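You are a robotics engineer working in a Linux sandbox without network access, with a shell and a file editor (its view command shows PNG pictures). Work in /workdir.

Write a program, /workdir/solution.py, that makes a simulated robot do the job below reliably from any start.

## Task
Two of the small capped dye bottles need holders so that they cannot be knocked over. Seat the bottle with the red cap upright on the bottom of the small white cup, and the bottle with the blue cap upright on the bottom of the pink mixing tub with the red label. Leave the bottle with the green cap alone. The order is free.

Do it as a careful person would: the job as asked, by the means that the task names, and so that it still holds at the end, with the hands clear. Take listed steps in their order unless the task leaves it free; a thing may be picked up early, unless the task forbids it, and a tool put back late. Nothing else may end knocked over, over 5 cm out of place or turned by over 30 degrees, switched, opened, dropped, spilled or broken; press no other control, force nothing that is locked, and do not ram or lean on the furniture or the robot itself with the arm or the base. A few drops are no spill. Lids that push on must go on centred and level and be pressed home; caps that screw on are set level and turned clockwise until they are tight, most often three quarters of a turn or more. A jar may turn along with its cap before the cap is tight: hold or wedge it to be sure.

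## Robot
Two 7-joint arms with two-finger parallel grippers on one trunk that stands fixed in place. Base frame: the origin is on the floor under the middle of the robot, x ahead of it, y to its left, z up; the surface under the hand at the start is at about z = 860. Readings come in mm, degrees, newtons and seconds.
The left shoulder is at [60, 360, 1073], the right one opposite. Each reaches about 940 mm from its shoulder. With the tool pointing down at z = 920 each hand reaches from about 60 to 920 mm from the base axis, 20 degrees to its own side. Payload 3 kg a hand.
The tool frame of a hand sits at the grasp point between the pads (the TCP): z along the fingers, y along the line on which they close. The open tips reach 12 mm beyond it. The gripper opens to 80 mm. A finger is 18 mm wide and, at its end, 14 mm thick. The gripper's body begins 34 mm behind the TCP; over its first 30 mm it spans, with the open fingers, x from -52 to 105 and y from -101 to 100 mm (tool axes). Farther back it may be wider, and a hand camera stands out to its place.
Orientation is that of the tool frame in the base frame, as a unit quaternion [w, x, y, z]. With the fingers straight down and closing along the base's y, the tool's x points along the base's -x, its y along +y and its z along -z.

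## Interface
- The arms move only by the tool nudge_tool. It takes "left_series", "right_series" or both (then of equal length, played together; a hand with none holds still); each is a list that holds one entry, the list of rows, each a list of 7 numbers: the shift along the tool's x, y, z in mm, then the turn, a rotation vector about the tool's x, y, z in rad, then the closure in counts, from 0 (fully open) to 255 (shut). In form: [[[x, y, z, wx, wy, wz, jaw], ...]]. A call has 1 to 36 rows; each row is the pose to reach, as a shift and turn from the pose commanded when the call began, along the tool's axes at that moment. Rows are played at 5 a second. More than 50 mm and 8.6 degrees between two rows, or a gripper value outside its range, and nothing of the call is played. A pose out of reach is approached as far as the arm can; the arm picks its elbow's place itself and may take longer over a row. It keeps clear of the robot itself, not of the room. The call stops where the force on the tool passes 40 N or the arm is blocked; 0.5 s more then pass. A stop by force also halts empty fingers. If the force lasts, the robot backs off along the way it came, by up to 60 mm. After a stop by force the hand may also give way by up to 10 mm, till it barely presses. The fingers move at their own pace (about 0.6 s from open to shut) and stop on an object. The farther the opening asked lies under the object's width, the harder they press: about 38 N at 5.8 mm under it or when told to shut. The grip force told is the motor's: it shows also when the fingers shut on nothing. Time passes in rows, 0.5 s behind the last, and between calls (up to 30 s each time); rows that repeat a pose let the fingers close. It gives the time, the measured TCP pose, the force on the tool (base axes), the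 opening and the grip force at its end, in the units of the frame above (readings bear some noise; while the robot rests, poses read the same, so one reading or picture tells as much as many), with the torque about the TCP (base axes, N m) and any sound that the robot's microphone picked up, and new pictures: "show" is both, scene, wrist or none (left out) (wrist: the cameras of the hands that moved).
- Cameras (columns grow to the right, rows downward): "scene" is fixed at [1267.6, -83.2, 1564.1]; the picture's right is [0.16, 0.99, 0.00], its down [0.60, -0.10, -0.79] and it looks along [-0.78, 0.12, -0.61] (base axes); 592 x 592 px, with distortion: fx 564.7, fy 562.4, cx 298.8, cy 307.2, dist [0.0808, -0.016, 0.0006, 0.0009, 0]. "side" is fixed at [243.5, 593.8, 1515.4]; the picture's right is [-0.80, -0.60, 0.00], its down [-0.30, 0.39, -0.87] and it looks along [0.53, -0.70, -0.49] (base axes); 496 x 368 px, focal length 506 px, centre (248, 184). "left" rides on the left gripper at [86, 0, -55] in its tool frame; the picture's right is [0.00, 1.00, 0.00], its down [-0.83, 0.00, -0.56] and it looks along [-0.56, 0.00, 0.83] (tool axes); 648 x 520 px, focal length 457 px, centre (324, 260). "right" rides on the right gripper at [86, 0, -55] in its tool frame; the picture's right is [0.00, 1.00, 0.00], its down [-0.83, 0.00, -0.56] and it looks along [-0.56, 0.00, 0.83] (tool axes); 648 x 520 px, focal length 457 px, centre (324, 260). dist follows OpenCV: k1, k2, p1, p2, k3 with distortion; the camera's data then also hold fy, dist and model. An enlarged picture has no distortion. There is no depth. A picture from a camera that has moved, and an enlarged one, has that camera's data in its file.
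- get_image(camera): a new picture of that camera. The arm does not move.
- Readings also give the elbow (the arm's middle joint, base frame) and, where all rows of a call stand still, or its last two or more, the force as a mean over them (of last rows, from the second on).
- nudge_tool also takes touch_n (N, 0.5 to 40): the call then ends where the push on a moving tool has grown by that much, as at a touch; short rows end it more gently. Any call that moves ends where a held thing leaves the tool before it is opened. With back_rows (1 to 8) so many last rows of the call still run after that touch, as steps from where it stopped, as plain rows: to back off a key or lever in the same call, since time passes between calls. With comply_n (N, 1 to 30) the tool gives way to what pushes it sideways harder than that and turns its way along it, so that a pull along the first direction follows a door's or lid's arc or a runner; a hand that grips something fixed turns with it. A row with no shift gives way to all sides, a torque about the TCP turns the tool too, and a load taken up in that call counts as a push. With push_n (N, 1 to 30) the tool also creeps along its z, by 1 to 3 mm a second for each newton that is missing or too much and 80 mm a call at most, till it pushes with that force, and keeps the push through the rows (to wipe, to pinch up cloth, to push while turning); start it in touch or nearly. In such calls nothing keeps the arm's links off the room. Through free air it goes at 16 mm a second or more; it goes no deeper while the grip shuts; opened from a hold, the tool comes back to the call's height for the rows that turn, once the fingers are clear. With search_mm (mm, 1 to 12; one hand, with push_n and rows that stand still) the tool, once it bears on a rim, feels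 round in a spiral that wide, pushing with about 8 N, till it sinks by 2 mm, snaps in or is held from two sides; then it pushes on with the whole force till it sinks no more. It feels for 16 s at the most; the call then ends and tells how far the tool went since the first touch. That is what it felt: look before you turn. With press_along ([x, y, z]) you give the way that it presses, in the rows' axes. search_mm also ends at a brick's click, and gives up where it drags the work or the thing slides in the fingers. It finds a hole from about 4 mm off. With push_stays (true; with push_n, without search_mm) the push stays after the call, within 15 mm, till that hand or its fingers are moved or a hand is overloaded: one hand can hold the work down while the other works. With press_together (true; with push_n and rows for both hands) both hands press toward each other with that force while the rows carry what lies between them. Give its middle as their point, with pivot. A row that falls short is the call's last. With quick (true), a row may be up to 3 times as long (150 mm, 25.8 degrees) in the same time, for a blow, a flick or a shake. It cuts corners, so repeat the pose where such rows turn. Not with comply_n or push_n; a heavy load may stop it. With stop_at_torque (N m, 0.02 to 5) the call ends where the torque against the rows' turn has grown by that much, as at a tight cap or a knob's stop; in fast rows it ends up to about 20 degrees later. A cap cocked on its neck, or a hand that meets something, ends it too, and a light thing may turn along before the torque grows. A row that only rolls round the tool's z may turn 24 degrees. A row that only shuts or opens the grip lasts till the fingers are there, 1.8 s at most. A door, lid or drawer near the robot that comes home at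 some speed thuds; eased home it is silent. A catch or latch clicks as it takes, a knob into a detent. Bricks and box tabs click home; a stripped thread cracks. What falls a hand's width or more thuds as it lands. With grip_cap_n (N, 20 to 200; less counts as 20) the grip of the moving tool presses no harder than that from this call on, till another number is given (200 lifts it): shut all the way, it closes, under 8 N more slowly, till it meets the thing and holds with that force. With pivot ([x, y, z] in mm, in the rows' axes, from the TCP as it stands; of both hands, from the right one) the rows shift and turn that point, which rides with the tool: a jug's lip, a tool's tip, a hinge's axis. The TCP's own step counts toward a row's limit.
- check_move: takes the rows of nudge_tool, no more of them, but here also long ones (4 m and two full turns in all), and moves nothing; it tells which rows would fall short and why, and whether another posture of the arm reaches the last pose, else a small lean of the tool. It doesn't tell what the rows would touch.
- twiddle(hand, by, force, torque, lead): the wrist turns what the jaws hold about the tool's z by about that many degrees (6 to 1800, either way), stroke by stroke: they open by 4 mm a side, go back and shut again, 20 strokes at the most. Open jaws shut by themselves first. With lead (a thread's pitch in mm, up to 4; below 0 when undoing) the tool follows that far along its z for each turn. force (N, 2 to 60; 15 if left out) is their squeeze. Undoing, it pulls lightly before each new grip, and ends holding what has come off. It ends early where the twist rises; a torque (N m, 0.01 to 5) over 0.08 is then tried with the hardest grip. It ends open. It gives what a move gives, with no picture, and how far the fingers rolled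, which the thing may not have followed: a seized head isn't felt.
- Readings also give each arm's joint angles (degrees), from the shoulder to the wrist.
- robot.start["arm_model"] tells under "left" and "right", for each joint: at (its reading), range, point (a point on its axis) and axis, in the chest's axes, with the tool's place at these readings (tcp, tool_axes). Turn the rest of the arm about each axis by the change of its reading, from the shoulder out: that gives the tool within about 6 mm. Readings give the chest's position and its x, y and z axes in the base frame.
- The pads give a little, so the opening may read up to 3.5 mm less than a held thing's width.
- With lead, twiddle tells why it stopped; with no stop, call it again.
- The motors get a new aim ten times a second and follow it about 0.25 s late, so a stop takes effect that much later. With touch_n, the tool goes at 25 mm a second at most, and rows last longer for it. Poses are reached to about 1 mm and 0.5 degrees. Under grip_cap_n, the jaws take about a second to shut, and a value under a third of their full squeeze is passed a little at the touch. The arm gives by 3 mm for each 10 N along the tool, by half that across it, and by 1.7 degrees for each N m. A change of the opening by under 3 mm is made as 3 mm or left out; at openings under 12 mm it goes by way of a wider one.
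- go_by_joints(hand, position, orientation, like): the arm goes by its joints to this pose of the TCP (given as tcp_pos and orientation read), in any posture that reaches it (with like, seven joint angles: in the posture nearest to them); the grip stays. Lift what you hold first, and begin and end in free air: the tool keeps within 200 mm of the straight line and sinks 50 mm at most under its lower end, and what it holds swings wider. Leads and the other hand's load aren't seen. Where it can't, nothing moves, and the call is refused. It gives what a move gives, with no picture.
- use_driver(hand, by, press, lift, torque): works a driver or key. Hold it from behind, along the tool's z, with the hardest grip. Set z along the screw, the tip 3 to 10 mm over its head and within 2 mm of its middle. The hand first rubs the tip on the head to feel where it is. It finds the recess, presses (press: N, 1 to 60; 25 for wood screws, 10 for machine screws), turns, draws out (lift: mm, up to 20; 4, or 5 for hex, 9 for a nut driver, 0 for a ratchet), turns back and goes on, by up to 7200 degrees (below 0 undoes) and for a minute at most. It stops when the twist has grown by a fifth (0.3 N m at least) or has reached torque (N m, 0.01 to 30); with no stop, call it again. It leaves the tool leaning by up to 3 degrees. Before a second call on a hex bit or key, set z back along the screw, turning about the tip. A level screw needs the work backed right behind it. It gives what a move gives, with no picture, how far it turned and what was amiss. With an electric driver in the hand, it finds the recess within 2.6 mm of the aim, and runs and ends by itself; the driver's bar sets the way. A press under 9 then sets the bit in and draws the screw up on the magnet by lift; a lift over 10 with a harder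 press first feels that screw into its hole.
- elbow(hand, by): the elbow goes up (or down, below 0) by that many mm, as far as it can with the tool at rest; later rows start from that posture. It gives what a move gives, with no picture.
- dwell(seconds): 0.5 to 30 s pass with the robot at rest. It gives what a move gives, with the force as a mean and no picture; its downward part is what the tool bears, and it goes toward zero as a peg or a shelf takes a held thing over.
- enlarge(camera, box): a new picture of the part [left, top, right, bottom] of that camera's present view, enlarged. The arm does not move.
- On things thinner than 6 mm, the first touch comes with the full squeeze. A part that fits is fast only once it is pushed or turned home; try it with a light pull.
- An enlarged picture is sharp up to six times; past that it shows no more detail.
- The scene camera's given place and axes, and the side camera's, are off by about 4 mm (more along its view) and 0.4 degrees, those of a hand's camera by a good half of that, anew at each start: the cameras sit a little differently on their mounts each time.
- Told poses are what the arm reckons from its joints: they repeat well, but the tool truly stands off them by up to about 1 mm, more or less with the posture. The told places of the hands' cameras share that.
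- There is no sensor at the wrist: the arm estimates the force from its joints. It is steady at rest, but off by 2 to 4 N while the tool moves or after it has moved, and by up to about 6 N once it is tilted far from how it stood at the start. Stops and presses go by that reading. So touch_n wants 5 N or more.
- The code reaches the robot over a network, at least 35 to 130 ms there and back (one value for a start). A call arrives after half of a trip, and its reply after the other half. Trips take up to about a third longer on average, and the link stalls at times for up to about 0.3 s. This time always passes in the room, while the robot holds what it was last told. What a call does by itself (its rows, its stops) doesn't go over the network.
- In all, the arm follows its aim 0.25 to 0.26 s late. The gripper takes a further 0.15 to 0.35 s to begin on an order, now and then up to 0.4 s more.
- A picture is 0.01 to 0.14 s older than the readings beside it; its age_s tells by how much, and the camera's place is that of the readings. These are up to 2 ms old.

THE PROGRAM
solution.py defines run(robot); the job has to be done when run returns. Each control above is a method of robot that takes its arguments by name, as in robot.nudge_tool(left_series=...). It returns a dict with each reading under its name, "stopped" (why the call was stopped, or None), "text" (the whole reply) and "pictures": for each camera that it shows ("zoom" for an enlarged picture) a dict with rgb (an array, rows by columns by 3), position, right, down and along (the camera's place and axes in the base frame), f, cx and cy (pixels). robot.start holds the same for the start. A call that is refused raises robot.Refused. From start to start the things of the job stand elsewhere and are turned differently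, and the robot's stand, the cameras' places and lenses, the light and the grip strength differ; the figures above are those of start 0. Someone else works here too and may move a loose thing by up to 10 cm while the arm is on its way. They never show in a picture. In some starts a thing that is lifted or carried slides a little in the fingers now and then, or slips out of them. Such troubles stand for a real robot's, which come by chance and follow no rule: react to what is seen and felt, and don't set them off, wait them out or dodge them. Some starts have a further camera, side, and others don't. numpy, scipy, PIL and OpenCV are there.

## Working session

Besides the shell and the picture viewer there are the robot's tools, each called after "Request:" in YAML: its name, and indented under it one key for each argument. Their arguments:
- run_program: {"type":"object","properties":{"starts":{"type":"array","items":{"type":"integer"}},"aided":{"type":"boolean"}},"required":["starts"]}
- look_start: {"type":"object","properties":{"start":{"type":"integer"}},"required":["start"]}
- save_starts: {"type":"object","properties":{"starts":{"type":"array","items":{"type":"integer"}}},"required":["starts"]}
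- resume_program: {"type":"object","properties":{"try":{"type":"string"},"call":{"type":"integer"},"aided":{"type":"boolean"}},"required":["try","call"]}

Start 0 reads:
time_s: 0.0
left_tcp_pos: [607.8, 332.0, 1278.6]
left_orientation: [0.0, 0.0, 1.0, 0.0]
left_wrist_force: [0.0, 0.0, 0.0]
left_moment: [0.0, 0.0, 0.0]
left_width: 79.9
left_gripper_force: 0.0
left_joint angles: [2.9, -0.5, 0.0, 88.5, 0.0, 92.0, 2.9]
left_elbow: [140.0, 356.0, 1389.9]
right_tcp_pos: [614.8, -264.8, 1239.6]
right_orientation: [0.0, 0.001, 1.0, -0.001]
right_wrist_force: [0.0, 0.0, 0.0]
right_moment: [0.0, 0.0, 0.0]
right_width: 79.9
right_gripper_force: 0.0
right_joint angles: [5.8, 0.8, 4.0, 92.7, -0.1, 86.5, 9.9]
right_elbow: [146.1, -346.0, 1388.1]
chest position: [0.0, -0.0, 1073.1]
chest axes: [[1.0, -0.0002, 0.0], [0.0002, 1.0, 0.0], [0.0, 0.0, 1.0]]
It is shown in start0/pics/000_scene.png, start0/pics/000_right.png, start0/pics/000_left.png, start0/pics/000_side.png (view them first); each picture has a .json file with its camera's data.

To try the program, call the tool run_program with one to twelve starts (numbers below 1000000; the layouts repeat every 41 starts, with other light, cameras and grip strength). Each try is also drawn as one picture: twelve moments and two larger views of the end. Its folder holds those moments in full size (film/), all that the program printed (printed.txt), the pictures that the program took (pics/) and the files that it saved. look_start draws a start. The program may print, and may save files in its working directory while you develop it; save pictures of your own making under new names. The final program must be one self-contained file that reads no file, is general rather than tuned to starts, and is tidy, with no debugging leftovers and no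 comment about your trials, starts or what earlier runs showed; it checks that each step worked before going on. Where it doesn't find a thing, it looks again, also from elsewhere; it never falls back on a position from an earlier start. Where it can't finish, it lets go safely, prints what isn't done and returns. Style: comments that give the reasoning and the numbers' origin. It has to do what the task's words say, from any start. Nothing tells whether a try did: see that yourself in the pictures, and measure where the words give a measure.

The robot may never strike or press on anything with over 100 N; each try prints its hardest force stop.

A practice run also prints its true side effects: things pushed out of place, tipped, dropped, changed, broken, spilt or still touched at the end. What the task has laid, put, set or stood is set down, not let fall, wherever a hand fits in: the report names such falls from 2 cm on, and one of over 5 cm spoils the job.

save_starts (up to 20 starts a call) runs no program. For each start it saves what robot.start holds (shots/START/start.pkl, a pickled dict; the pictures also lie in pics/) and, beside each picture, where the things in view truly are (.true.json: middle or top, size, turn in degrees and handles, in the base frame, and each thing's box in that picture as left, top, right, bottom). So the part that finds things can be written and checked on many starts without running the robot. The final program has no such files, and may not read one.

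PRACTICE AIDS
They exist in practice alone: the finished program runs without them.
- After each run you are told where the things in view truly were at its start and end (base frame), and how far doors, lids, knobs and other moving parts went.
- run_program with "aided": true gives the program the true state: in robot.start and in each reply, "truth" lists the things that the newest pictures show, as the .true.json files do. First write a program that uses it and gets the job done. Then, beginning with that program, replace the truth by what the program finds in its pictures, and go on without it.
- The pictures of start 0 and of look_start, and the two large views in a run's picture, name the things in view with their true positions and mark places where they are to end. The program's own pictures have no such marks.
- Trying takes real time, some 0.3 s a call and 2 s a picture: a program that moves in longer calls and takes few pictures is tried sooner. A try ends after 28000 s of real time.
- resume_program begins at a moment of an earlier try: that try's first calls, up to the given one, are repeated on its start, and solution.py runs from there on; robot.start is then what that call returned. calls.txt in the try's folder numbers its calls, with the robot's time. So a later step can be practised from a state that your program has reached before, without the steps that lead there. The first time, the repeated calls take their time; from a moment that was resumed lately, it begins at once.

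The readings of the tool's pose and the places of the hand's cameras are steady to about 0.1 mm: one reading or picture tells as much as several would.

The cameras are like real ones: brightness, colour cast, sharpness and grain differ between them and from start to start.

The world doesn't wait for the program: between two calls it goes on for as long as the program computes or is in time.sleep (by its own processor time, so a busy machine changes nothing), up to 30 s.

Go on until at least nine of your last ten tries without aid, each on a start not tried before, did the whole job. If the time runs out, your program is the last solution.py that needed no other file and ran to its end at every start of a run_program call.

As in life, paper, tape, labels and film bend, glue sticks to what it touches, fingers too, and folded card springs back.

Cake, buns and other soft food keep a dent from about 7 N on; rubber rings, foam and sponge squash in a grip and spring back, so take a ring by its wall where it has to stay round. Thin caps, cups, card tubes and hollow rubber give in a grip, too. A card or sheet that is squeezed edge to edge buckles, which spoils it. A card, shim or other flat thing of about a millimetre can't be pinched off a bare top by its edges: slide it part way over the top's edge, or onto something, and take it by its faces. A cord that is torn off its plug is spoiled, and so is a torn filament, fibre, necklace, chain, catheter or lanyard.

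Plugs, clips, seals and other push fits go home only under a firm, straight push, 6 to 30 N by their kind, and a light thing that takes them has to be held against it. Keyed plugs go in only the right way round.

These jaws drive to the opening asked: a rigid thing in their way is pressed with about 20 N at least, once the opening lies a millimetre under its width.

```bash
cd /workdir; ls -laR . | head -50; cat start0/pics/*.json; nproc; python3 -c "import cv2, scipy, numpy; print(cv2.__version__, scipy.__version__, numpy.__version__)"; pip list 2>/dev/null
```

```text
.:
total 16
drwxr-xr-x  4 agent agent 4096 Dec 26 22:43 .
drwxr-xr-x 22 root  root  4096 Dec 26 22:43 ..
drwxr-xr-x  2 agent agent 4096 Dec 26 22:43 pics
drwxr-xr-x  3 agent agent 4096 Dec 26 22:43 start0

./pics:
total 8
drwxr-xr-x 2 agent agent 4096 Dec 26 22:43 .
drwxr-xr-x 4 agent agent 4096 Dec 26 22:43 ..

./start0:
total 12
drwxr-xr-x 3 agent agent 4096 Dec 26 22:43 .
drwxr-xr-x 4 agent agent 4096 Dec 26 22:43 ..
drwxr-xr-x 2 agent agent 4096 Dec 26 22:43 pics

./start0/pics:
total 1516
drwxr-xr-x 2 agent agent   4096 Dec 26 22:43 .
drwxr-xr-x 3 agent agent   4096 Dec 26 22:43 ..
-rw-r--r-- 1 agent agent    191 Jan  1  1970 000_left.json
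-rw-r--r-- 1 agent agent 434353 Jan  1  1970 000_left.png
-rw-r--r-- 1 agent agent    195 Jan  1  1970 000_right.json
-rw-r--r-- 1 agent agent 381963 Jan  1  1970 000_right.png
-rw-r--r-- 1 agent agent    272 Jan  1  1970 000_scene.json
-rw-r--r-- 1 agent agent 427420 Jan  1  1970 000_scene.png
-rw-r--r-- 1 agent agent    197 Jan  1  1970 000_side.json
-rw-r--r-- 1 agent agent 271424 Jan  1  1970 000_side.png
{"position": [521.7, 331.9, 1333.0], "right": [0.0001, 1.0, -0.0005], "down": [0.826, 0.0001, 0.5637], "along": [0.5637, -0.0005, -0.826], "f": 456.7, "cx": 324.0, "cy": 260.0, "age_s": 0.02}{"position": [529.8, -265.5, 1294.1], "right": [0.0002, 1.0, -0.0016], "down": [0.8261, 0.0007, 0.5635], "along": [0.5635, -0.0014, -0.8261], "f": 456.7, "cx": 324.0, "cy": 260.0, "age_s": 0.018}{"position": [1267.6, -83.2, 1564.1], "right": [0.1572, 0.9876, 0.0], "down": [0.6003, -0.0955, -0.794], "along": [-0.7842, 0.1248, -0.6079], "f": 564.7, "cx": 298.8, "cy": 307.2, "fy": 562.4, "dist": [0.0808, -0.016, 0.0006, 0.0009, 0], "model": "radial", "age_s": 0.029}{"position": [243.5, 593.8, 1515.4], "right": [-0.7969, -0.6041, 0.0], "down": [-0.2951, 0.3892, -0.8726], "along": [0.5272, -0.6953, -0.4885], "f": 505.5, "cx": 248.0, "cy": 184.0, "age_s": 0.031}2
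4.12.0 1.16.1 2.3.5
```

View /workdir/start0/pics/000_scene.png

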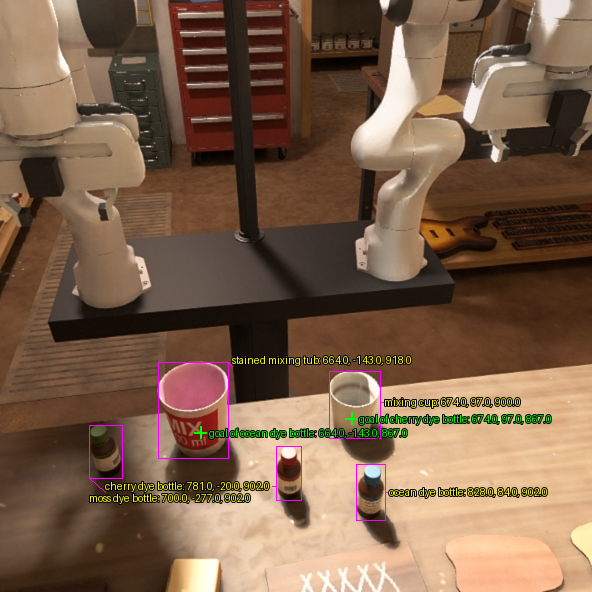

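View /workdir/start0/pics/000_right.png

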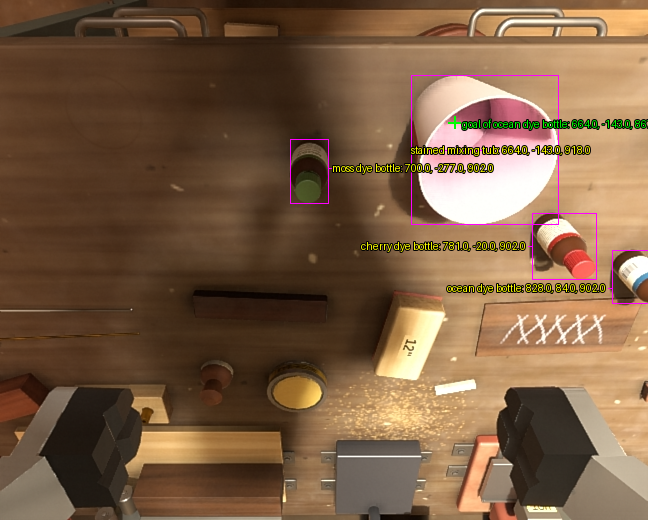

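View /workdir/start0/pics/000_left.png

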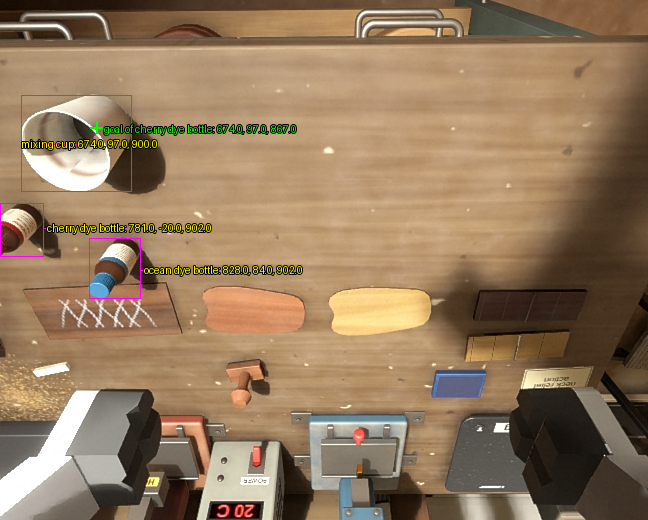

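View /workdir/start0/pics/000_side.png

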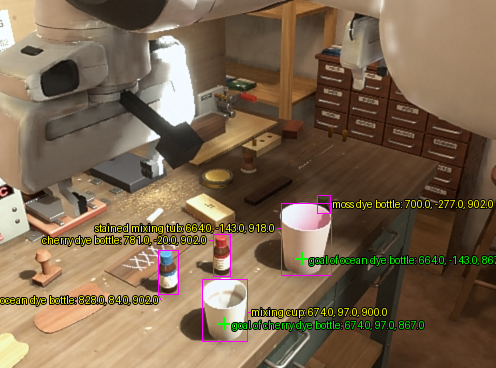

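Request:
save_starts:
  starts: [0,1,2,3,4,5,6,7,8,9,10,11,12,13,14,15,16,17,18,19]

```text
shots/0: start.pkl, pics/000_scene.true.json, pics/000_right.true.json, pics/000_left.true.json, pics/000_side.true.json
shots/1: start.pkl, pics/000_scene.true.json, pics/000_right.true.json, pics/000_left.true.json, pics/000_side.true.json
shots/2: start.pkl, pics/000_scene.true.json, pics/000_right.true.json, pics/000_left.true.json, pics/000_side.true.json
shots/3: start.pkl, pics/000_scene.true.json, pics/000_right.true.json, pics/000_left.true.json, pics/000_side.true.json
shots/4: start.pkl, pics/000_scene.true.json, pics/000_right.true.json, pics/000_left.true.json, pics/000_side.true.json
shots/5: start.pkl, pics/000_scene.true.json, pics/000_right.true.json, pics/000_left.true.json, pics/000_side.true.json
shots/6: start.pkl, pics/000_scene.true.json, pics/000_right.true.json, pics/000_left.true.json, pics/000_side.true.json
shots/7: start.pkl, pics/000_scene.true.json, pics/000_right.true.json, pics/000_left.true.json, pics/000_side.true.json
shots/8: start.pkl, pics/000_scene.true.json, pics/000_right.true.json, pics/000_left.true.json, pics/000_side.true.json
shots/9: start.pkl, pics/000_scene.true.json, pics/000_right.true.json, pics/000_left.true.json, pics/000_side.true.json
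shots/10: start.pkl, pics/000_scene.true.json, pics/000_right.true.json, pics/000_left.true.json, pics/000_side.true.json
shots/11: start.pkl, pics/000_scene.true.json, pics/000_right.true.json, pics/000_left.true.json, pics/000_side.true.json
shots/12: start.pkl, pics/000_scene.true.json, pics/000_right.true.json, pics/000_left.true.json, pics/000_side.true.json
shots/13: start.pkl, pics/000_scene.true.json, pics/000_right.true.json, pics/000_left.true.json, pics/000_side.true.json
shots/14: start.pkl, pics/000_scene.true.json, pics/000_right.true.json, pics/000_left.true.json, pics/000_side.true.json
shots/15: start.pkl, pics/000_scene.true.json, pics/000_right.true.json, pics/000_left.true.json, pics/000_side.true.json
shots/16: start.pkl, pics/000_scene.true.json, pics/000_right.true.json, pics/000_left.true.json, pics/000_side.true.json
shots/17: start.pkl, pics/000_scene.true.json, pics/000_right.true.json, pics/000_left.true.json, pics/000_side.true.json
shots/18: start.pkl, pics/000_scene.true.json, pics/000_right.true.json, pics/000_left.true.json, pics/000_side.true.json
shots/19: start.pkl, pics/000_scene.true.json, pics/000_right.true.json, pics/000_left.true.json, pics/000_side.true.json
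```

```bash
cd /workdir; ls shots/0 shots/0/pics; cat shots/0/pics/000_scene.true.json; echo; python3 -c "
import pickle
d=pickle.load(open('shots/0/start.pkl','rb'))
for k,v in d.items():
    if k=='pictures':
        for c,p in v.items(): print(c,{a:(b.shape if a=='rgb' else b) for a,b in p.items()})
    else: print(k,repr(v))
"
```

```text
shots/0:
pics
start.pkl

shots/0/pics:
000_left.json
000_left.png
000_left.true.json
000_right.json
000_right.png
000_right.true.json
000_scene.json
000_scene.png
000_scene.true.json
000_side.json
000_side.png
000_side.true.json
{"time_s": 0.0, "things": [{"name": "cherry dye bottle", "centre": [781.0, -20.0, 902.0], "size": [35.0, 35.0, 85.0], "yaw": -161.0, "tilt": 0, "foot_top_z": [860.0, 945.0], "box": [276, 446, 301, 500]}, {"name": "mixing cup", "centre": [674.0, 97.0, 900.0], "size": [76.0, 74.0, 80.0], "yaw": -166.0, "tilt": 0, "foot_top_z": [860.0, 940.0], "box": [329, 371, 380, 438]}, {"name": "ocean dye bottle", "centre": [828.0, 84.0, 902.0], "size": [35.0, 35.0, 85.0], "yaw": 89.0, "tilt": 0, "foot_top_z": [860.0, 945.0], "box": [356, 464, 385, 520]}, {"name": "stained mixing tub", "centre": [664.0, -143.0, 918.0], "size": [100.0, 98.0, 115.0], "yaw": 62.0, "tilt": 0, "foot_top_z": [860.0, 975.0], "box": [158, 362, 228, 458]}, {"name": "moss dye bottle", "centre": [700.0, -277.0, 902.0], "size": [35.0, 35.0, 85.0], "yaw": -90.0, "tilt": 0, "foot_top_z": [860.0, 945.0], "box": [89, 425, 122, 478]}]}
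stopped None
text 'time_s: 0.0\nleft_tcp_pos: [607.8, 332.0, 1278.6]\nleft_orientation: [0.0, 0.0, 1.0, 0.0]\nleft_wrist_force: [0.0, 0.0, 0.0]\nleft_moment: [0.0, 0.0, 0.0]\nleft_width: 79.9\nleft_gripper_force: 0.0\nleft_joint angles: [2.9, -0.5, 0.0, 88.5, 0.0, 92.0, 2.9]\nleft_elbow: [140.0, 356.0, 1389.9]\nright_tcp_pos: [614.8, -264.8, 1239.6]\nright_orientation: [0.0, 0.001, 1.0, -0.001]\nright_wrist_force: [0.0, 0.0, 0.0]\nright_moment: [0.0, 0.0, 0.0]\nright_width: 79.9\nright_gripper_force: 0.0\nright_joint angles: [5.8, 0.8, 4.0, 92.7, -0.1, 86.5, 9.9]\nright_elbow: [146.1, -346.0, 1388.1]\nchest position: [0.0, -0.0, 1073.1]\nchest axes: [[1.0, -0.0002, 0.0], [0.0002, 1.0, 0.0], [0.0, 0.0, 1.0]]'
time_s 0.0
left_tcp_pos [607.8, 332.0, 1278.6]
left_orientation [0.0, 0.0, 1.0, 0.0]
left_wrist_force [0.0, 0.0, 0.0]
left_moment [0.0, 0.0, 0.0]
left_width 79.9
left_gripper_force 0.0
left_joint angles [2.9, -0.5, 0.0, 88.5, 0.0, 92.0, 2.9]
left_elbow [140.0, 356.0, 1389.9]
right_tcp_pos [614.8, -264.8, 1239.6]
right_orientation [0.0, 0.001, 1.0, -0.001]
right_wrist_force [0.0, 0.0, 0.0]
right_moment [0.0, 0.0, 0.0]
right_width 79.9
right_gripper_force 0.0
right_joint angles [5.8, 0.8, 4.0, 92.7, -0.1, 86.5, 9.9]
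right_elbow [146.1, -346.0, 1388.1]
chest position [0.0, -0.0, 1073.1]
chest axes [[1.0, -0.0002, 0.0], [0.0002, 1.0, 0.0], [0.0, 0.0, 1.0]]
scene {'position': array([1267.6,  -83.2, 1564.1]), 'right': array([0.1572, 0.9876, 0.    ]), 'down': array([ 0.6003, -0.0955, -0.794 ]), 'along': array([-0.7842,  0.1248, -0.6079]), 'f': 564.7, 'cx': 298.8, 'cy': 307.2, 'fy': 562.4, 'dist': array([ 0.0808, -0.016 ,  0.0006,  0.0009,  0.    ]), 'model': 'radial', 'age_s': 0.029, 'rgb': (592, 592, 3)}
right {'position': array([ 529.8, -265.5, 1294.1]), 'right': array([ 2.0e-04,  1.0e+00, -1.6e-03]), 'down': array([8.261e-01, 7.000e-04, 5.635e-01]), 'along': array([ 0.5635, -0.0014, -0.8261]), 'f': 456.7, 'cx': 324.0, 'cy': 260.0, 'age_s': 0.018, 'rgb': (520, 648, 3)}
left {'position': array([ 521.7,  331.9, 1333. ]), 'right': array([ 1.e-04,  1.e+00, -5.e-04]), 'down': array([8.260e-01, 1.000e-04, 5.637e-01]), 'along': array([ 5.637e-01, -5.000e-04, -8.260e-01]), 'f': 456.7, 'cx': 324.0, 'cy': 260.0, 'age_s': 0.02, 'rgb': (520, 648, 3)}
side {'position': array([ 243.5,  593.8, 1515.4]), 'right': array([-0.7969, -0.6041,  0.    ]), 'down': array([-0.2951,  0.3892, -0.8726]), 'along': array([ 0.5272, -0.6953, -0.4885]), 'f': 505.5, 'cx': 248.0, 'cy': 184.0, 'age_s': 0.031, 'rgb': (368, 496, 3)}
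arm_model {'left': {'at': [2.94, -0.53, -0.02, 88.52, 0.01, 92.01, 2.89], 'range': [[-164.0, 164.0], [-99.0, 99.0], [-164.0, 164.0], [6.0, 174.0], [-164.0, 164.0], [-33.0, 179.0], [-209.0, 119.0]], 'point': [[60.0, 360.0, 0.0], [60.0, 360.0, 0.0], [57.1, 360.1, 316.0], [139.5, 355.9, 316.7], [519.9, 336.6, 412.6], [519.9, 336.6, 412.6], [607.7, 332.0, 305.6]], 'axis': [[0.0, 0.0, -1.0], [0.0513, 0.9987, 0.0], [0.0092, -0.0005, -1.0], [0.0509, 0.9987, 0.0], [-0.9981, 0.0509, -0.035], [0.0509, 0.9987, -0.0002], [0.0, 0.0002, 1.0]], 'slides': [False, False, False, False, False, False, False], 'tcp': [607.7, 332.0, 205.6], 'tool_axes': [[-1.0, 0.0005, 0.0], [0.0005, 1.0, -0.0002], [0.0, -0.0002, -1.0]]}, 'right': {'at': [5.82, 0.8, 3.99, 92.71, -0.12, 86.52, 9.85], 'range': [[-164.0, 164.0], [-99.0, 99.0], [-164.0, 164.0], [6.0, 174.0], [-164.0, 164.0], [-33.0, 179.0], [-209.0, 119.0]], 'point': [[60.0, -360.0, 0.0], [60.0, -360.0, 0.0], [64.4, -359.6, 316.0], [145.7, -345.5, 314.8], [528.3, -279.4, 373.7], [528.3, -279.4, 373.7], [615.0, -264.5, 266.7]], 'axis': [[0.0, 0.0, 1.0], [-0.1014, 0.9948, 0.0], [0.0139, 0.0014, 0.9999], [-0.1703, 0.9854, 0.001], [0.9835, 0.1701, -0.0611], [-0.1704, 0.9854, -0.0011], [-0.0002, -0.0011, -1.0]], 'slides': [False, False, False, False, False, False, False], 'tcp': [615.0, -264.6, 166.7], 'tool_axes': [[-1.0, 0.0007, 0.0002], [0.0007, 1.0, -0.0011], [-0.0002, -0.0011, -1.0]]}}
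```

Request:
save_starts:
  starts: [20,21,22,23,24,25,26,27,28,29]

```text
shots/20: start.pkl, pics/000_scene.true.json, pics/000_right.true.json, pics/000_left.true.json, pics/000_side.true.json
shots/21: start.pkl, pics/000_scene.true.json, pics/000_right.true.json, pics/000_left.true.json, pics/000_side.true.json
shots/22: start.pkl, pics/000_scene.true.json, pics/000_right.true.json, pics/000_left.true.json, pics/000_side.true.json
shots/23: start.pkl, pics/000_scene.true.json, pics/000_right.true.json, pics/000_left.true.json, pics/000_side.true.json
shots/24: start.pkl, pics/000_scene.true.json, pics/000_right.true.json, pics/000_left.true.json, pics/000_side.true.json
shots/25: start.pkl, pics/000_scene.true.json, pics/000_right.true.json, pics/000_left.true.json, pics/000_side.true.json
shots/26: start.pkl, pics/000_scene.true.json, pics/000_right.true.json, pics/000_left.true.json, pics/000_side.true.json
shots/27: start.pkl, pics/000_scene.true.json, pics/000_right.true.json, pics/000_left.true.json, pics/000_side.true.json
shots/28: start.pkl, pics/000_scene.true.json, pics/000_right.true.json, pics/000_left.true.json, pics/000_side.true.json
shots/29: start.pkl, pics/000_scene.true.json, pics/000_right.true.json, pics/000_left.true.json, pics/000_side.true.json
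```

```bash
cd /workdir; cat > summ.py <<'E'
import pickle, json, glob, os, numpy as np
for s in sorted(int(x) for x in os.listdir('shots')):
    d=pickle.load(open(f'shots/{s}/start.pkl','rb'))
    T={}
    for f in glob.glob(f'shots/{s}/pics/*.true.json'):
        for t in json.load(open(f))['things']: T[t['name']]=t
    print(s, list(d['pictures']), d['left_tcp_pos'], d['right_tcp_pos'], d['chest position'], d['pictures']['scene']['position'])
    for n in sorted(T): t=T[n]; print('    ',n,t['centre'],t['size'],t['foot_top_z'],t['yaw'])
E
python3 summ.py
```

```text
0 ['scene', 'right', 'left', 'side'] [607.8, 332.0, 1278.6] [614.8, -264.8, 1239.6] [0.0, -0.0, 1073.1] [1267.6  -83.2 1564.1]
     cherry dye bottle [781.0, -20.0, 902.0] [35.0, 35.0, 85.0] [860.0, 945.0] -161.0
     mixing cup [674.0, 97.0, 900.0] [76.0, 74.0, 80.0] [860.0, 940.0] -166.0
     moss dye bottle [700.0, -277.0, 902.0] [35.0, 35.0, 85.0] [860.0, 945.0] -90.0
     ocean dye bottle [828.0, 84.0, 902.0] [35.0, 35.0, 85.0] [860.0, 945.0] 89.0
     stained mixing tub [664.0, -143.0, 918.0] [100.0, 98.0, 115.0] [860.0, 975.0] 62.0
1 ['scene', 'right', 'left', 'side'] [573.9, 345.4, 1206.1] [471.4, -111.4, 1293.5] [-0.1, -0.1, 1072.8] [1333.2 -206.4 1530.3]
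     cherry dye bottle [720.0, 229.0, 902.0] [35.0, 35.0, 85.0] [860.0, 945.0] 36.0
     mixing cup [754.0, 543.0, 900.0] [76.0, 74.0, 80.0] [860.0, 940.0] -122.0
     ocean dye bottle [844.0, -36.0, 902.0] [35.0, 35.0, 85.0] [860.0, 945.0] -38.0
     stained mixing tub [690.0, -111.0, 918.0] [100.0, 98.0, 115.0] [860.0, 975.0] 93.0
2 ['scene', 'right', 'left', 'side'] [549.7, 172.0, 1253.9] [586.2, -254.9, 1242.8] [-0.0, -0.1, 1073.0] [1253.3 -386.9 1580. ]
     cherry dye bottle [631.0, 94.0, 902.0] [35.0, 35.0, 85.0] [860.0, 945.0] -110.0
     mixing cup [672.0, 224.0, 900.0] [76.0, 74.0, 80.0] [860.0, 940.0] 31.0
     moss dye bottle [650.0, -534.0, 902.0] [35.0, 35.0, 85.0] [860.0, 945.0] -90.0
     ocean dye bottle [709.0, -9.0, 902.0] [35.0, 35.0, 85.0] [860.0, 945.0] -126.0
     stained mixing tub [708.0, -382.0, 918.0] [100.0, 98.0, 115.0] [860.0, 975.0] 64.0
3 ['scene', 'right', 'left', 'side'] [509.0, 93.7, 1280.6] [464.0, -472.0, 1191.6] [0.1, 0.1, 1073.0] [ 808.5  380.9 1663.2]
     cherry dye bottle [706.0, -216.0, 902.0] [35.0, 35.0, 85.0] [860.0, 945.0] -14.0
     mixing cup [730.0, -45.0, 900.0] [76.0, 74.0, 80.0] [860.0, 940.0] 7.0
     moss dye bottle [700.0, -571.0, 902.0] [35.0, 35.0, 85.0] [860.0, 945.0] -90.0
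     ocean dye bottle [767.0, -240.0, 902.0] [35.0, 35.0, 85.0] [860.0, 945.0] 88.0
     stained mixing tub [785.0, -407.0, 918.0] [100.0, 98.0, 115.0] [860.0, 975.0] -111.0
4 ['scene', 'right', 'left', 'side'] [645.2, 247.9, 1231.8] [469.6, -254.1, 1216.6] [0.1, -0.3, 1073.1] [1104.8 -442.8 1536.7]
     cherry dye bottle [745.0, -35.0, 902.0] [35.0, 35.0, 85.0] [860.0, 945.0] 128.0
     mixing cup [724.0, 256.0, 900.0] [76.0, 74.0, 80.0] [860.0, 940.0] -88.0
     moss dye bottle [647.0, -420.0, 902.0] [35.0, 35.0, 85.0] [860.0, 945.0] -90.0
     ocean dye bottle [619.0, -201.0, 902.0] [35.0, 35.0, 85.0] [860.0, 945.0] -40.0
     stained mixing tub [796.0, -150.0, 918.0] [100.0, 98.0, 115.0] [860.0, 975.0] 9.0
5 ['scene', 'right', 'left', 'side'] [462.6, 262.6, 1245.2] [503.5, -193.1, 1256.1] [-0.1, 0.3, 1073.2] [1112.4 -426.1 1653.8]
     cherry dye bottle [807.0, 29.0, 902.0] [35.0, 35.0, 85.0] [860.0, 945.0] 17.0
     mixing cup [709.0, 431.0, 900.0] [76.0, 74.0, 80.0] [860.0, 940.0] 170.0
     ocean dye bottle [888.0, -51.0, 902.0] [35.0, 35.0, 85.0] [860.0, 945.0] -117.0
     stained mixing tub [753.0, -222.0, 918.0] [100.0, 98.0, 115.0] [860.0, 975.0] -109.0
6 ['scene', 'right', 'left', 'side'] [510.2, 118.4, 1191.6] [426.6, -363.6, 1254.1] [0.0, -0.2, 1073.0] [1170.4   65.1 1741.3]
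     cherry dye bottle [718.0, -102.0, 902.0] [35.0, 35.0, 85.0] [860.0, 945.0] 52.0
     mixing cup [826.0, 19.0, 900.0] [76.0, 74.0, 80.0] [860.0, 940.0] 56.0
     ocean dye bottle [746.0, -220.0, 902.0] [35.0, 35.0, 85.0] [860.0, 945.0] 75.0
     stained mixing tub [808.0, -509.0, 918.0] [100.0, 98.0, 115.0] [860.0, 975.0] 80.0
7 ['scene', 'right', 'left', 'side'] [471.9, 271.3, 1210.0] [517.1, -100.3, 1186.3] [-0.1, 0.2, 1073.1] [1158.6  -54.6 1690.5]
     cherry dye bottle [784.0, 160.0, 902.0] [35.0, 35.0, 85.0] [860.0, 945.0] -155.0
     mixing cup [748.0, 444.0, 900.0] [76.0, 74.0, 80.0] [860.0, 940.0] -150.0
     moss dye bottle [700.0, -206.0, 902.0] [35.0, 35.0, 85.0] [860.0, 945.0] -90.0
     ocean dye bottle [744.0, 98.0, 902.0] [35.0, 35.0, 85.0] [860.0, 945.0] 178.0
     stained mixing tub [661.0, -58.0, 918.0] [100.0, 98.0, 115.0] [860.0, 975.0] 1.0
8 ['scene', 'right', 'left', 'side'] [556.4, -9.6, 1264.7] [416.9, -358.7, 1218.7] [0.0, 0.2, 1072.9] [1260.7 -265.2 1593.9]
     cherry dye bottle [684.0, -111.0, 902.0] [35.0, 35.0, 85.0] [860.0, 945.0] 61.0
     mixing cup [791.0, -44.0, 900.0] [76.0, 74.0, 80.0] [860.0, 940.0] -134.0
     ocean dye bottle [707.0, -530.0, 902.0] [35.0, 35.0, 85.0] [860.0, 945.0] -173.0
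     stained mixing tub [748.0, -376.0, 918.0] [100.0, 98.0, 115.0] [860.0, 975.0] 83.0
9 ['scene', 'right', 'left', 'side'] [435.2, 362.6, 1245.2] [616.0, -151.4, 1215.4] [-0.0, -0.2, 1072.9] [1183.5  369.7 1814.3]
     cherry dye bottle [883.0, 362.0, 902.0] [35.0, 35.0, 85.0] [860.0, 945.0] -113.0
     mixing cup [781.0, 509.0, 900.0] [76.0, 74.0, 80.0] [860.0, 940.0] -42.0
     moss dye bottle [750.0, -228.0, 902.0] [35.0, 35.0, 85.0] [860.0, 945.0] -90.0
     ocean dye bottle [677.0, -105.0, 902.0] [35.0, 35.0, 85.0] [860.0, 945.0] -152.0
     stained mixing tub [863.0, -31.0, 918.0] [100.0, 98.0, 115.0] [860.0, 975.0] -154.0
10 ['scene', 'right', 'left', 'side'] [482.1, 268.7, 1189.6] [446.9, -190.1, 1280.4] [0.0, 0.1, 1072.9] [1112.5  330.9 1762.5]
     cherry dye bottle [759.0, 165.0, 902.0] [35.0, 35.0, 85.0] [860.0, 945.0] -123.0
     mixing cup [743.0, 308.0, 900.0] [76.0, 74.0, 80.0] [860.0, 940.0] 138.0
     ocean dye bottle [863.0, -32.0, 902.0] [35.0, 35.0, 85.0] [860.0, 945.0] -23.0
     stained mixing tub [799.0, -206.0, 918.0] [100.0, 98.0, 115.0] [860.0, 975.0] -37.0
11 ['scene', 'right', 'left', 'side'] [609.2, 185.5, 1221.5] [533.4, -333.5, 1286.9] [-0.0, -0.1, 1073.1] [1090.7 -452.7 1680.5]
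     cherry dye bottle [654.0, 154.0, 902.0] [35.0, 35.0, 85.0] [860.0, 945.0] -124.0
     mixing cup [654.0, 36.0, 900.0] [76.0, 74.0, 80.0] [860.0, 940.0] 77.0
     moss dye bottle [700.0, -482.0, 902.0] [35.0, 35.0, 85.0] [860.0, 945.0] -90.0
     ocean dye bottle [762.0, -183.0, 902.0] [35.0, 35.0, 85.0] [860.0, 945.0] 123.0
     stained mixing tub [773.0, -327.0, 918.0] [100.0, 98.0, 115.0] [860.0, 975.0] -81.0
12 ['scene', 'right', 'left', 'side'] [514.3, 292.5, 1200.4] [541.9, -198.2, 1222.5] [0.2, 0.1, 1072.7] [1276.4 -466.8 1617.3]
     cherry dye bottle [606.0, 276.0, 902.0] [35.0, 35.0, 85.0] [860.0, 945.0] 75.0
     mixing cup [766.0, 129.0, 900.0] [76.0, 74.0, 80.0] [860.0, 940.0] -178.0
     moss dye bottle [613.0, -420.0, 902.0] [35.0, 35.0, 85.0] [860.0, 945.0] -90.0
     ocean dye bottle [608.0, 94.0, 902.0] [35.0, 35.0, 85.0] [860.0, 945.0] 53.0
     stained mixing tub [729.0, -480.0, 918.0] [100.0, 98.0, 115.0] [860.0, 975.0] -169.0
13 ['scene', 'right', 'left', 'side'] [636.6, 289.9, 1261.2] [553.0, -232.0, 1263.7] [0.1, 0.0, 1073.1] [ 766.7 -480.6 1793.1]
     cherry dye bottle [619.0, -52.0, 902.0] [35.0, 35.0, 85.0] [860.0, 945.0] -168.0
     mixing cup [694.0, 382.0, 900.0] [76.0, 74.0, 80.0] [860.0, 940.0] -66.0
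     moss dye bottle [650.0, -430.0, 902.0] [35.0, 35.0, 85.0] [860.0, 945.0] -90.0
     ocean dye bottle [733.0, -19.0, 902.0] [35.0, 35.0, 85.0] [860.0, 945.0] 3.0
     stained mixing tub [656.0, -286.0, 918.0] [100.0, 98.0, 115.0] [860.0, 975.0] 109.0
14 ['scene', 'right', 'left', 'side'] [511.6, 186.8, 1256.1] [464.4, -139.1, 1287.6] [0.0, -0.1, 1072.8] [1188.2 -314.4 1479.2]
     cherry dye bottle [699.0, 104.0, 902.0] [35.0, 35.0, 85.0] [860.0, 945.0] 11.0
     mixing cup [838.0, 120.0, 900.0] [76.0, 74.0, 80.0] [860.0, 940.0] 102.0
     ocean dye bottle [630.0, -85.0, 902.0] [35.0, 35.0, 85.0] [860.0, 945.0] -46.0
     stained mixing tub [789.0, -2.0, 918.0] [100.0, 98.0, 115.0] [860.0, 975.0] 101.0
15 ['scene', 'right', 'left', 'side'] [528.8, 450.0, 1229.6] [557.0, -53.0, 1252.7] [0.1, -0.0, 1073.1] [1230.   524.2 1671. ]
     cherry dye bottle [656.0, 324.0, 902.0] [35.0, 35.0, 85.0] [860.0, 945.0] -3.0
     mixing cup [748.0, 510.0, 900.0] [76.0, 74.0, 80.0] [860.0, 940.0] -153.0
     ocean dye bottle [750.0, 156.0, 902.0] [35.0, 35.0, 85.0] [860.0, 945.0] -60.0
     stained mixing tub [643.0, -175.0, 918.0] [100.0, 98.0, 115.0] [860.0, 975.0] -174.0
16 ['scene', 'right', 'left', 'side'] [400.4, 348.0, 1262.5] [474.9, -100.4, 1196.1] [-0.2, -0.1, 1073.1] [ 957.7 -340.7 1646.6]
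     cherry dye bottle [850.0, 287.0, 902.0] [35.0, 35.0, 85.0] [860.0, 945.0] 128.0
     mixing cup [644.0, 405.0, 900.0] [76.0, 74.0, 80.0] [860.0, 940.0] 180.0
     moss dye bottle [700.0, -193.0, 902.0] [35.0, 35.0, 85.0] [860.0, 945.0] -90.0
     ocean dye bottle [796.0, 200.0, 902.0] [35.0, 35.0, 85.0] [860.0, 945.0] 124.0
     stained mixing tub [778.0, -30.0, 918.0] [100.0, 98.0, 115.0] [860.0, 975.0] -31.0
17 ['scene', 'right', 'left', 'side'] [564.4, 296.8, 1231.4] [549.2, -154.0, 1250.2] [-0.2, -0.1, 1072.9] [ 733.8 -545.2 1554.5]
     cherry dye bottle [842.0, 93.0, 902.0] [35.0, 35.0, 85.0] [860.0, 945.0] -117.0
     mixing cup [700.0, 346.0, 900.0] [76.0, 74.0, 80.0] [860.0, 940.0] 116.0
     moss dye bottle [700.0, -236.0, 902.0] [35.0, 35.0, 85.0] [860.0, 945.0] -90.0
     ocean dye bottle [684.0, 137.0, 902.0] [35.0, 35.0, 85.0] [860.0, 945.0] 142.0
     stained mixing tub [686.0, -86.0, 918.0] [100.0, 98.0, 115.0] [860.0, 975.0] -98.0
18 ['scene', 'right', 'left', 'side'] [521.2, 98.2, 1263.0] [526.2, -323.2, 1232.7] [-0.1, -0.0, 1073.0] [1103.9 -439.6 1641.5]
     cherry dye bottle [819.0, -119.0, 902.0] [35.0, 35.0, 85.0] [860.0, 945.0] -38.0
     mixing cup [759.0, 78.0, 900.0] [76.0, 74.0, 80.0] [860.0, 940.0] -56.0
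     moss dye bottle [700.0, -511.0, 902.0] [35.0, 35.0, 85.0] [860.0, 945.0] -90.0
     ocean dye bottle [649.0, -109.0, 902.0] [35.0, 35.0, 85.0] [860.0, 945.0] -160.0
     stained mixing tub [659.0, -366.0, 918.0] [100.0, 98.0, 115.0] [860.0, 975.0] -84.0
19 ['scene', 'right', 'left', 'side'] [462.9, 147.2, 1285.2] [462.1, -340.0, 1223.7] [-0.1, 0.1, 1072.8] [1098.6  407.1 1553.1]
     cherry dye bottle [723.0, -146.0, 902.0] [35.0, 35.0, 85.0] [860.0, 945.0] 157.0
     mixing cup [794.0, 62.0, 900.0] [76.0, 74.0, 80.0] [860.0, 940.0] -49.0
     moss dye bottle [700.0, -509.0, 902.0] [35.0, 35.0, 85.0] [860.0, 945.0] -90.0
     ocean dye bottle [821.0, -86.0, 902.0] [35.0, 35.0, 85.0] [860.0, 945.0] -62.0
     stained mixing tub [764.0, -262.0, 918.0] [100.0, 98.0, 115.0] [860.0, 975.0] 67.0
20 ['scene', 'right', 'left', 'side'] [618.4, 123.7, 1200.5] [572.7, -330.8, 1208.0] [-0.1, 0.0, 1073.0] [ 987.2 -430.4 1807.8]
     cherry dye bottle [768.0, 51.0, 902.0] [35.0, 35.0, 85.0] [860.0, 945.0] -57.0
     cherry headstock veneer [880.0, 182.0, 862.0] [137.0, 84.0, 4.0] [860.0, 864.0] -94.0
     dry rosewood bridge [840.0, -390.0, 867.0] [160.0, 36.0, 14.0] [860.0, 874.0] -93.0
     mixing cup [665.0, 213.0, 900.0] [76.0, 74.0, 80.0] [860.0, 940.0] -173.0
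     moss dye bottle [650.0, -531.0, 902.0] [35.0, 35.0, 85.0] [860.0, 945.0] -90.0
     ocean dye bottle [595.0, -279.0, 902.0] [35.0, 35.0, 85.0] [860.0, 945.0] -41.0
     stained mixing tub [731.0, -399.0, 918.0] [100.0, 98.0, 115.0] [860.0, 975.0] 97.0
21 ['scene', 'right', 'left', 'side'] [557.2, 8.7, 1267.5] [426.2, -415.4, 1264.0] [-0.2, 0.1, 1072.8] [ 867.4 -794.  1801.9]
     cherry dye bottle [619.0, -270.0, 902.0] [35.0, 35.0, 85.0] [860.0, 945.0] -52.0
     mixing cup [807.0, 77.0, 900.0] [76.0, 74.0, 80.0] [860.0, 940.0] -54.0
     ocean dye bottle [698.0, -333.0, 902.0] [35.0, 35.0, 85.0] [860.0, 945.0] -80.0
     stained mixing tub [830.0, -551.0, 918.0] [100.0, 98.0, 115.0] [860.0, 975.0] -162.0
22 ['scene', 'right', 'left', 'side'] [547.1, 317.1, 1225.7] [543.6, -115.3, 1259.9] [0.1, 0.0, 1073.1] [1164.9  789.9 2030.5]
     cherry dye bottle [626.0, 78.0, 902.0] [35.0, 35.0, 85.0] [860.0, 945.0] 2.0
     mixing cup [730.0, 488.0, 900.0] [76.0, 74.0, 80.0] [860.0, 940.0] -177.0
     ocean dye bottle [769.0, 38.0, 902.0] [35.0, 35.0, 85.0] [860.0, 945.0] -166.0
     stained mixing tub [758.0, -214.0, 918.0] [100.0, 98.0, 115.0] [860.0, 975.0] -76.0
23 ['scene', 'right', 'left', 'side'] [476.7, 91.0, 1187.6] [449.7, -326.3, 1187.7] [-0.2, -0.1, 1073.2] [1001.7 -794.3 1958.7]
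     cherry dye bottle [823.0, -243.0, 902.0] [35.0, 35.0, 85.0] [860.0, 945.0] 81.0
     mixing cup [631.0, -55.0, 900.0] [76.0, 74.0, 80.0] [860.0, 940.0] -7.0
     moss dye bottle [700.0, -517.0, 902.0] [35.0, 35.0, 85.0] [860.0, 945.0] -90.0
     ocean dye bottle [653.0, -225.0, 902.0] [35.0, 35.0, 85.0] [860.0, 945.0] 106.0
     stained mixing tub [715.0, -350.0, 918.0] [100.0, 98.0, 115.0] [860.0, 975.0] -42.0
24 ['scene', 'right', 'left', 'side'] [605.7, 217.3, 1187.3] [575.2, -245.2, 1257.9] [-0.1, 0.0, 1072.8] [1035.3 -225.3 1579.6]
     cherry dye bottle [600.0, 22.0, 902.0] [35.0, 35.0, 85.0] [860.0, 945.0] 157.0
     cherry headstock veneer [880.0, 232.0, 862.0] [137.0, 84.0, 4.0] [860.0, 864.0] -94.0
     mixing cup [643.0, 169.0, 900.0] [76.0, 74.0, 80.0] [860.0, 940.0] -106.0
     moss dye bottle [650.0, -405.0, 902.0] [35.0, 35.0, 85.0] [860.0, 945.0] -90.0
     ocean dye bottle [564.0, -168.0, 902.0] [35.0, 35.0, 85.0] [860.0, 945.0] 178.0
     stained mixing tub [612.0, -77.0, 918.0] [100.0, 98.0, 115.0] [860.0, 975.0] 89.0
25 ['scene', 'right', 'left', 'side'] [473.1, 107.3, 1262.9] [458.0, -321.3, 1228.0] [-0.1, 0.1, 1072.9] [ 935.1  416.1 1729.1]
     cherry dye bottle [845.0, -63.0, 902.0] [35.0, 35.0, 85.0] [860.0, 945.0] 126.0
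     mixing cup [797.0, 220.0, 900.0] [76.0, 74.0, 80.0] [860.0, 940.0] -120.0
     ocean dye bottle [698.0, -265.0, 902.0] [35.0, 35.0, 85.0] [860.0, 945.0] -96.0
     stained mixing tub [684.0, -372.0, 918.0] [100.0, 98.0, 115.0] [860.0, 975.0] -168.0
26 ['scene', 'right', 'left', 'side'] [476.5, 314.3, 1285.5] [603.5, -141.1, 1202.5] [0.1, 0.1, 1073.1] [ 913.1  628.5 1587.9]
     cherry dye bottle [673.0, 187.0, 902.0] [35.0, 35.0, 85.0] [860.0, 945.0] 158.0
     mixing cup [790.0, 268.0, 900.0] [76.0, 74.0, 80.0] [860.0, 940.0] -18.0
     moss dye bottle [750.0, -180.0, 902.0] [35.0, 35.0, 85.0] [860.0, 945.0] -90.0
     ocean dye bottle [721.0, 120.0, 902.0] [35.0, 35.0, 85.0] [860.0, 945.0] -10.0
     stained mixing tub [745.0, -21.0, 918.0] [100.0, 98.0, 115.0] [860.0, 975.0] -71.0
27 ['scene', 'right', 'left', 'side'] [573.5, 273.4, 1192.8] [591.6, -223.4, 1215.7] [0.1, -0.1, 1072.9] [1197.5  308.  1523.8]
     cherry dye bottle [846.0, -76.0, 902.0] [35.0, 35.0, 85.0] [860.0, 945.0] 3.0
     mixing cup [629.0, 105.0, 900.0] [76.0, 74.0, 80.0] [860.0, 940.0] 93.0
     moss dye bottle [749.0, -370.0, 902.0] [35.0, 35.0, 85.0] [860.0, 945.0] -90.0
     ocean dye bottle [720.0, 49.0, 902.0] [35.0, 35.0, 85.0] [860.0, 945.0] -77.0
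     stained mixing tub [702.0, -193.0, 918.0] [100.0, 98.0, 115.0] [860.0, 975.0] -167.0
28 ['scene', 'right', 'left', 'side'] [562.1, 174.6, 1226.4] [559.1, -202.2, 1252.6] [0.1, -0.1, 1073.0] [ 991.9  354.6 1667.6]
     cherry dye bottle [737.0, 156.0, 902.0] [35.0, 35.0, 85.0] [860.0, 945.0] 88.0
     mixing cup [805.0, 73.0, 900.0] [76.0, 74.0, 80.0] [860.0, 940.0] -155.0
     ocean dye bottle [655.0, -108.0, 902.0] [35.0, 35.0, 85.0] [860.0, 945.0] 36.0
     stained mixing tub [790.0, -239.0, 918.0] [100.0, 98.0, 115.0] [860.0, 975.0] -92.0
29 ['scene', 'right', 'left', 'side'] [557.2, 55.2, 1253.5] [436.5, -304.3, 1279.6] [0.0, 0.1, 1072.9] [1087.  -326.1 1793.9]
     cherry dye bottle [645.0, -90.0, 902.0] [35.0, 35.0, 85.0] [860.0, 945.0] -158.0
     mixing cup [700.0, 266.0, 900.0] [76.0, 74.0, 80.0] [860.0, 940.0] 147.0
     ocean dye bottle [813.0, -350.0, 902.0] [35.0, 35.0, 85.0] [860.0, 945.0] 23.0
     stained mixing tub [703.0, -299.0, 918.0] [100.0, 98.0, 115.0] [860.0, 975.0] -66.0
```

```bash
cd /workdir; mkdir -p view; cat > mont.py <<'E'
import pickle, sys, numpy as np, cv2
def load(s): return pickle.load(open(f'shots/{s}/start.pkl','rb'))
for k in range(5):
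    ims=[]
    for s in range(k*6,k*6+6):
        im=load(s)['pictures']['scene']['rgb'].copy()
        im=cv2.resize(im,(592,592))
        cv2.putText(im,str(s),(10,30),0,1,(0,255,255),2)
        ims.append(im)
    M=np.vstack([np.hstack(ims[:3]),np.hstack(ims[3:])])
    cv2.imwrite(f'view/scene{k}.png',M[...,::-1])
E
python3 mont.py
```

```text
(no output)
```

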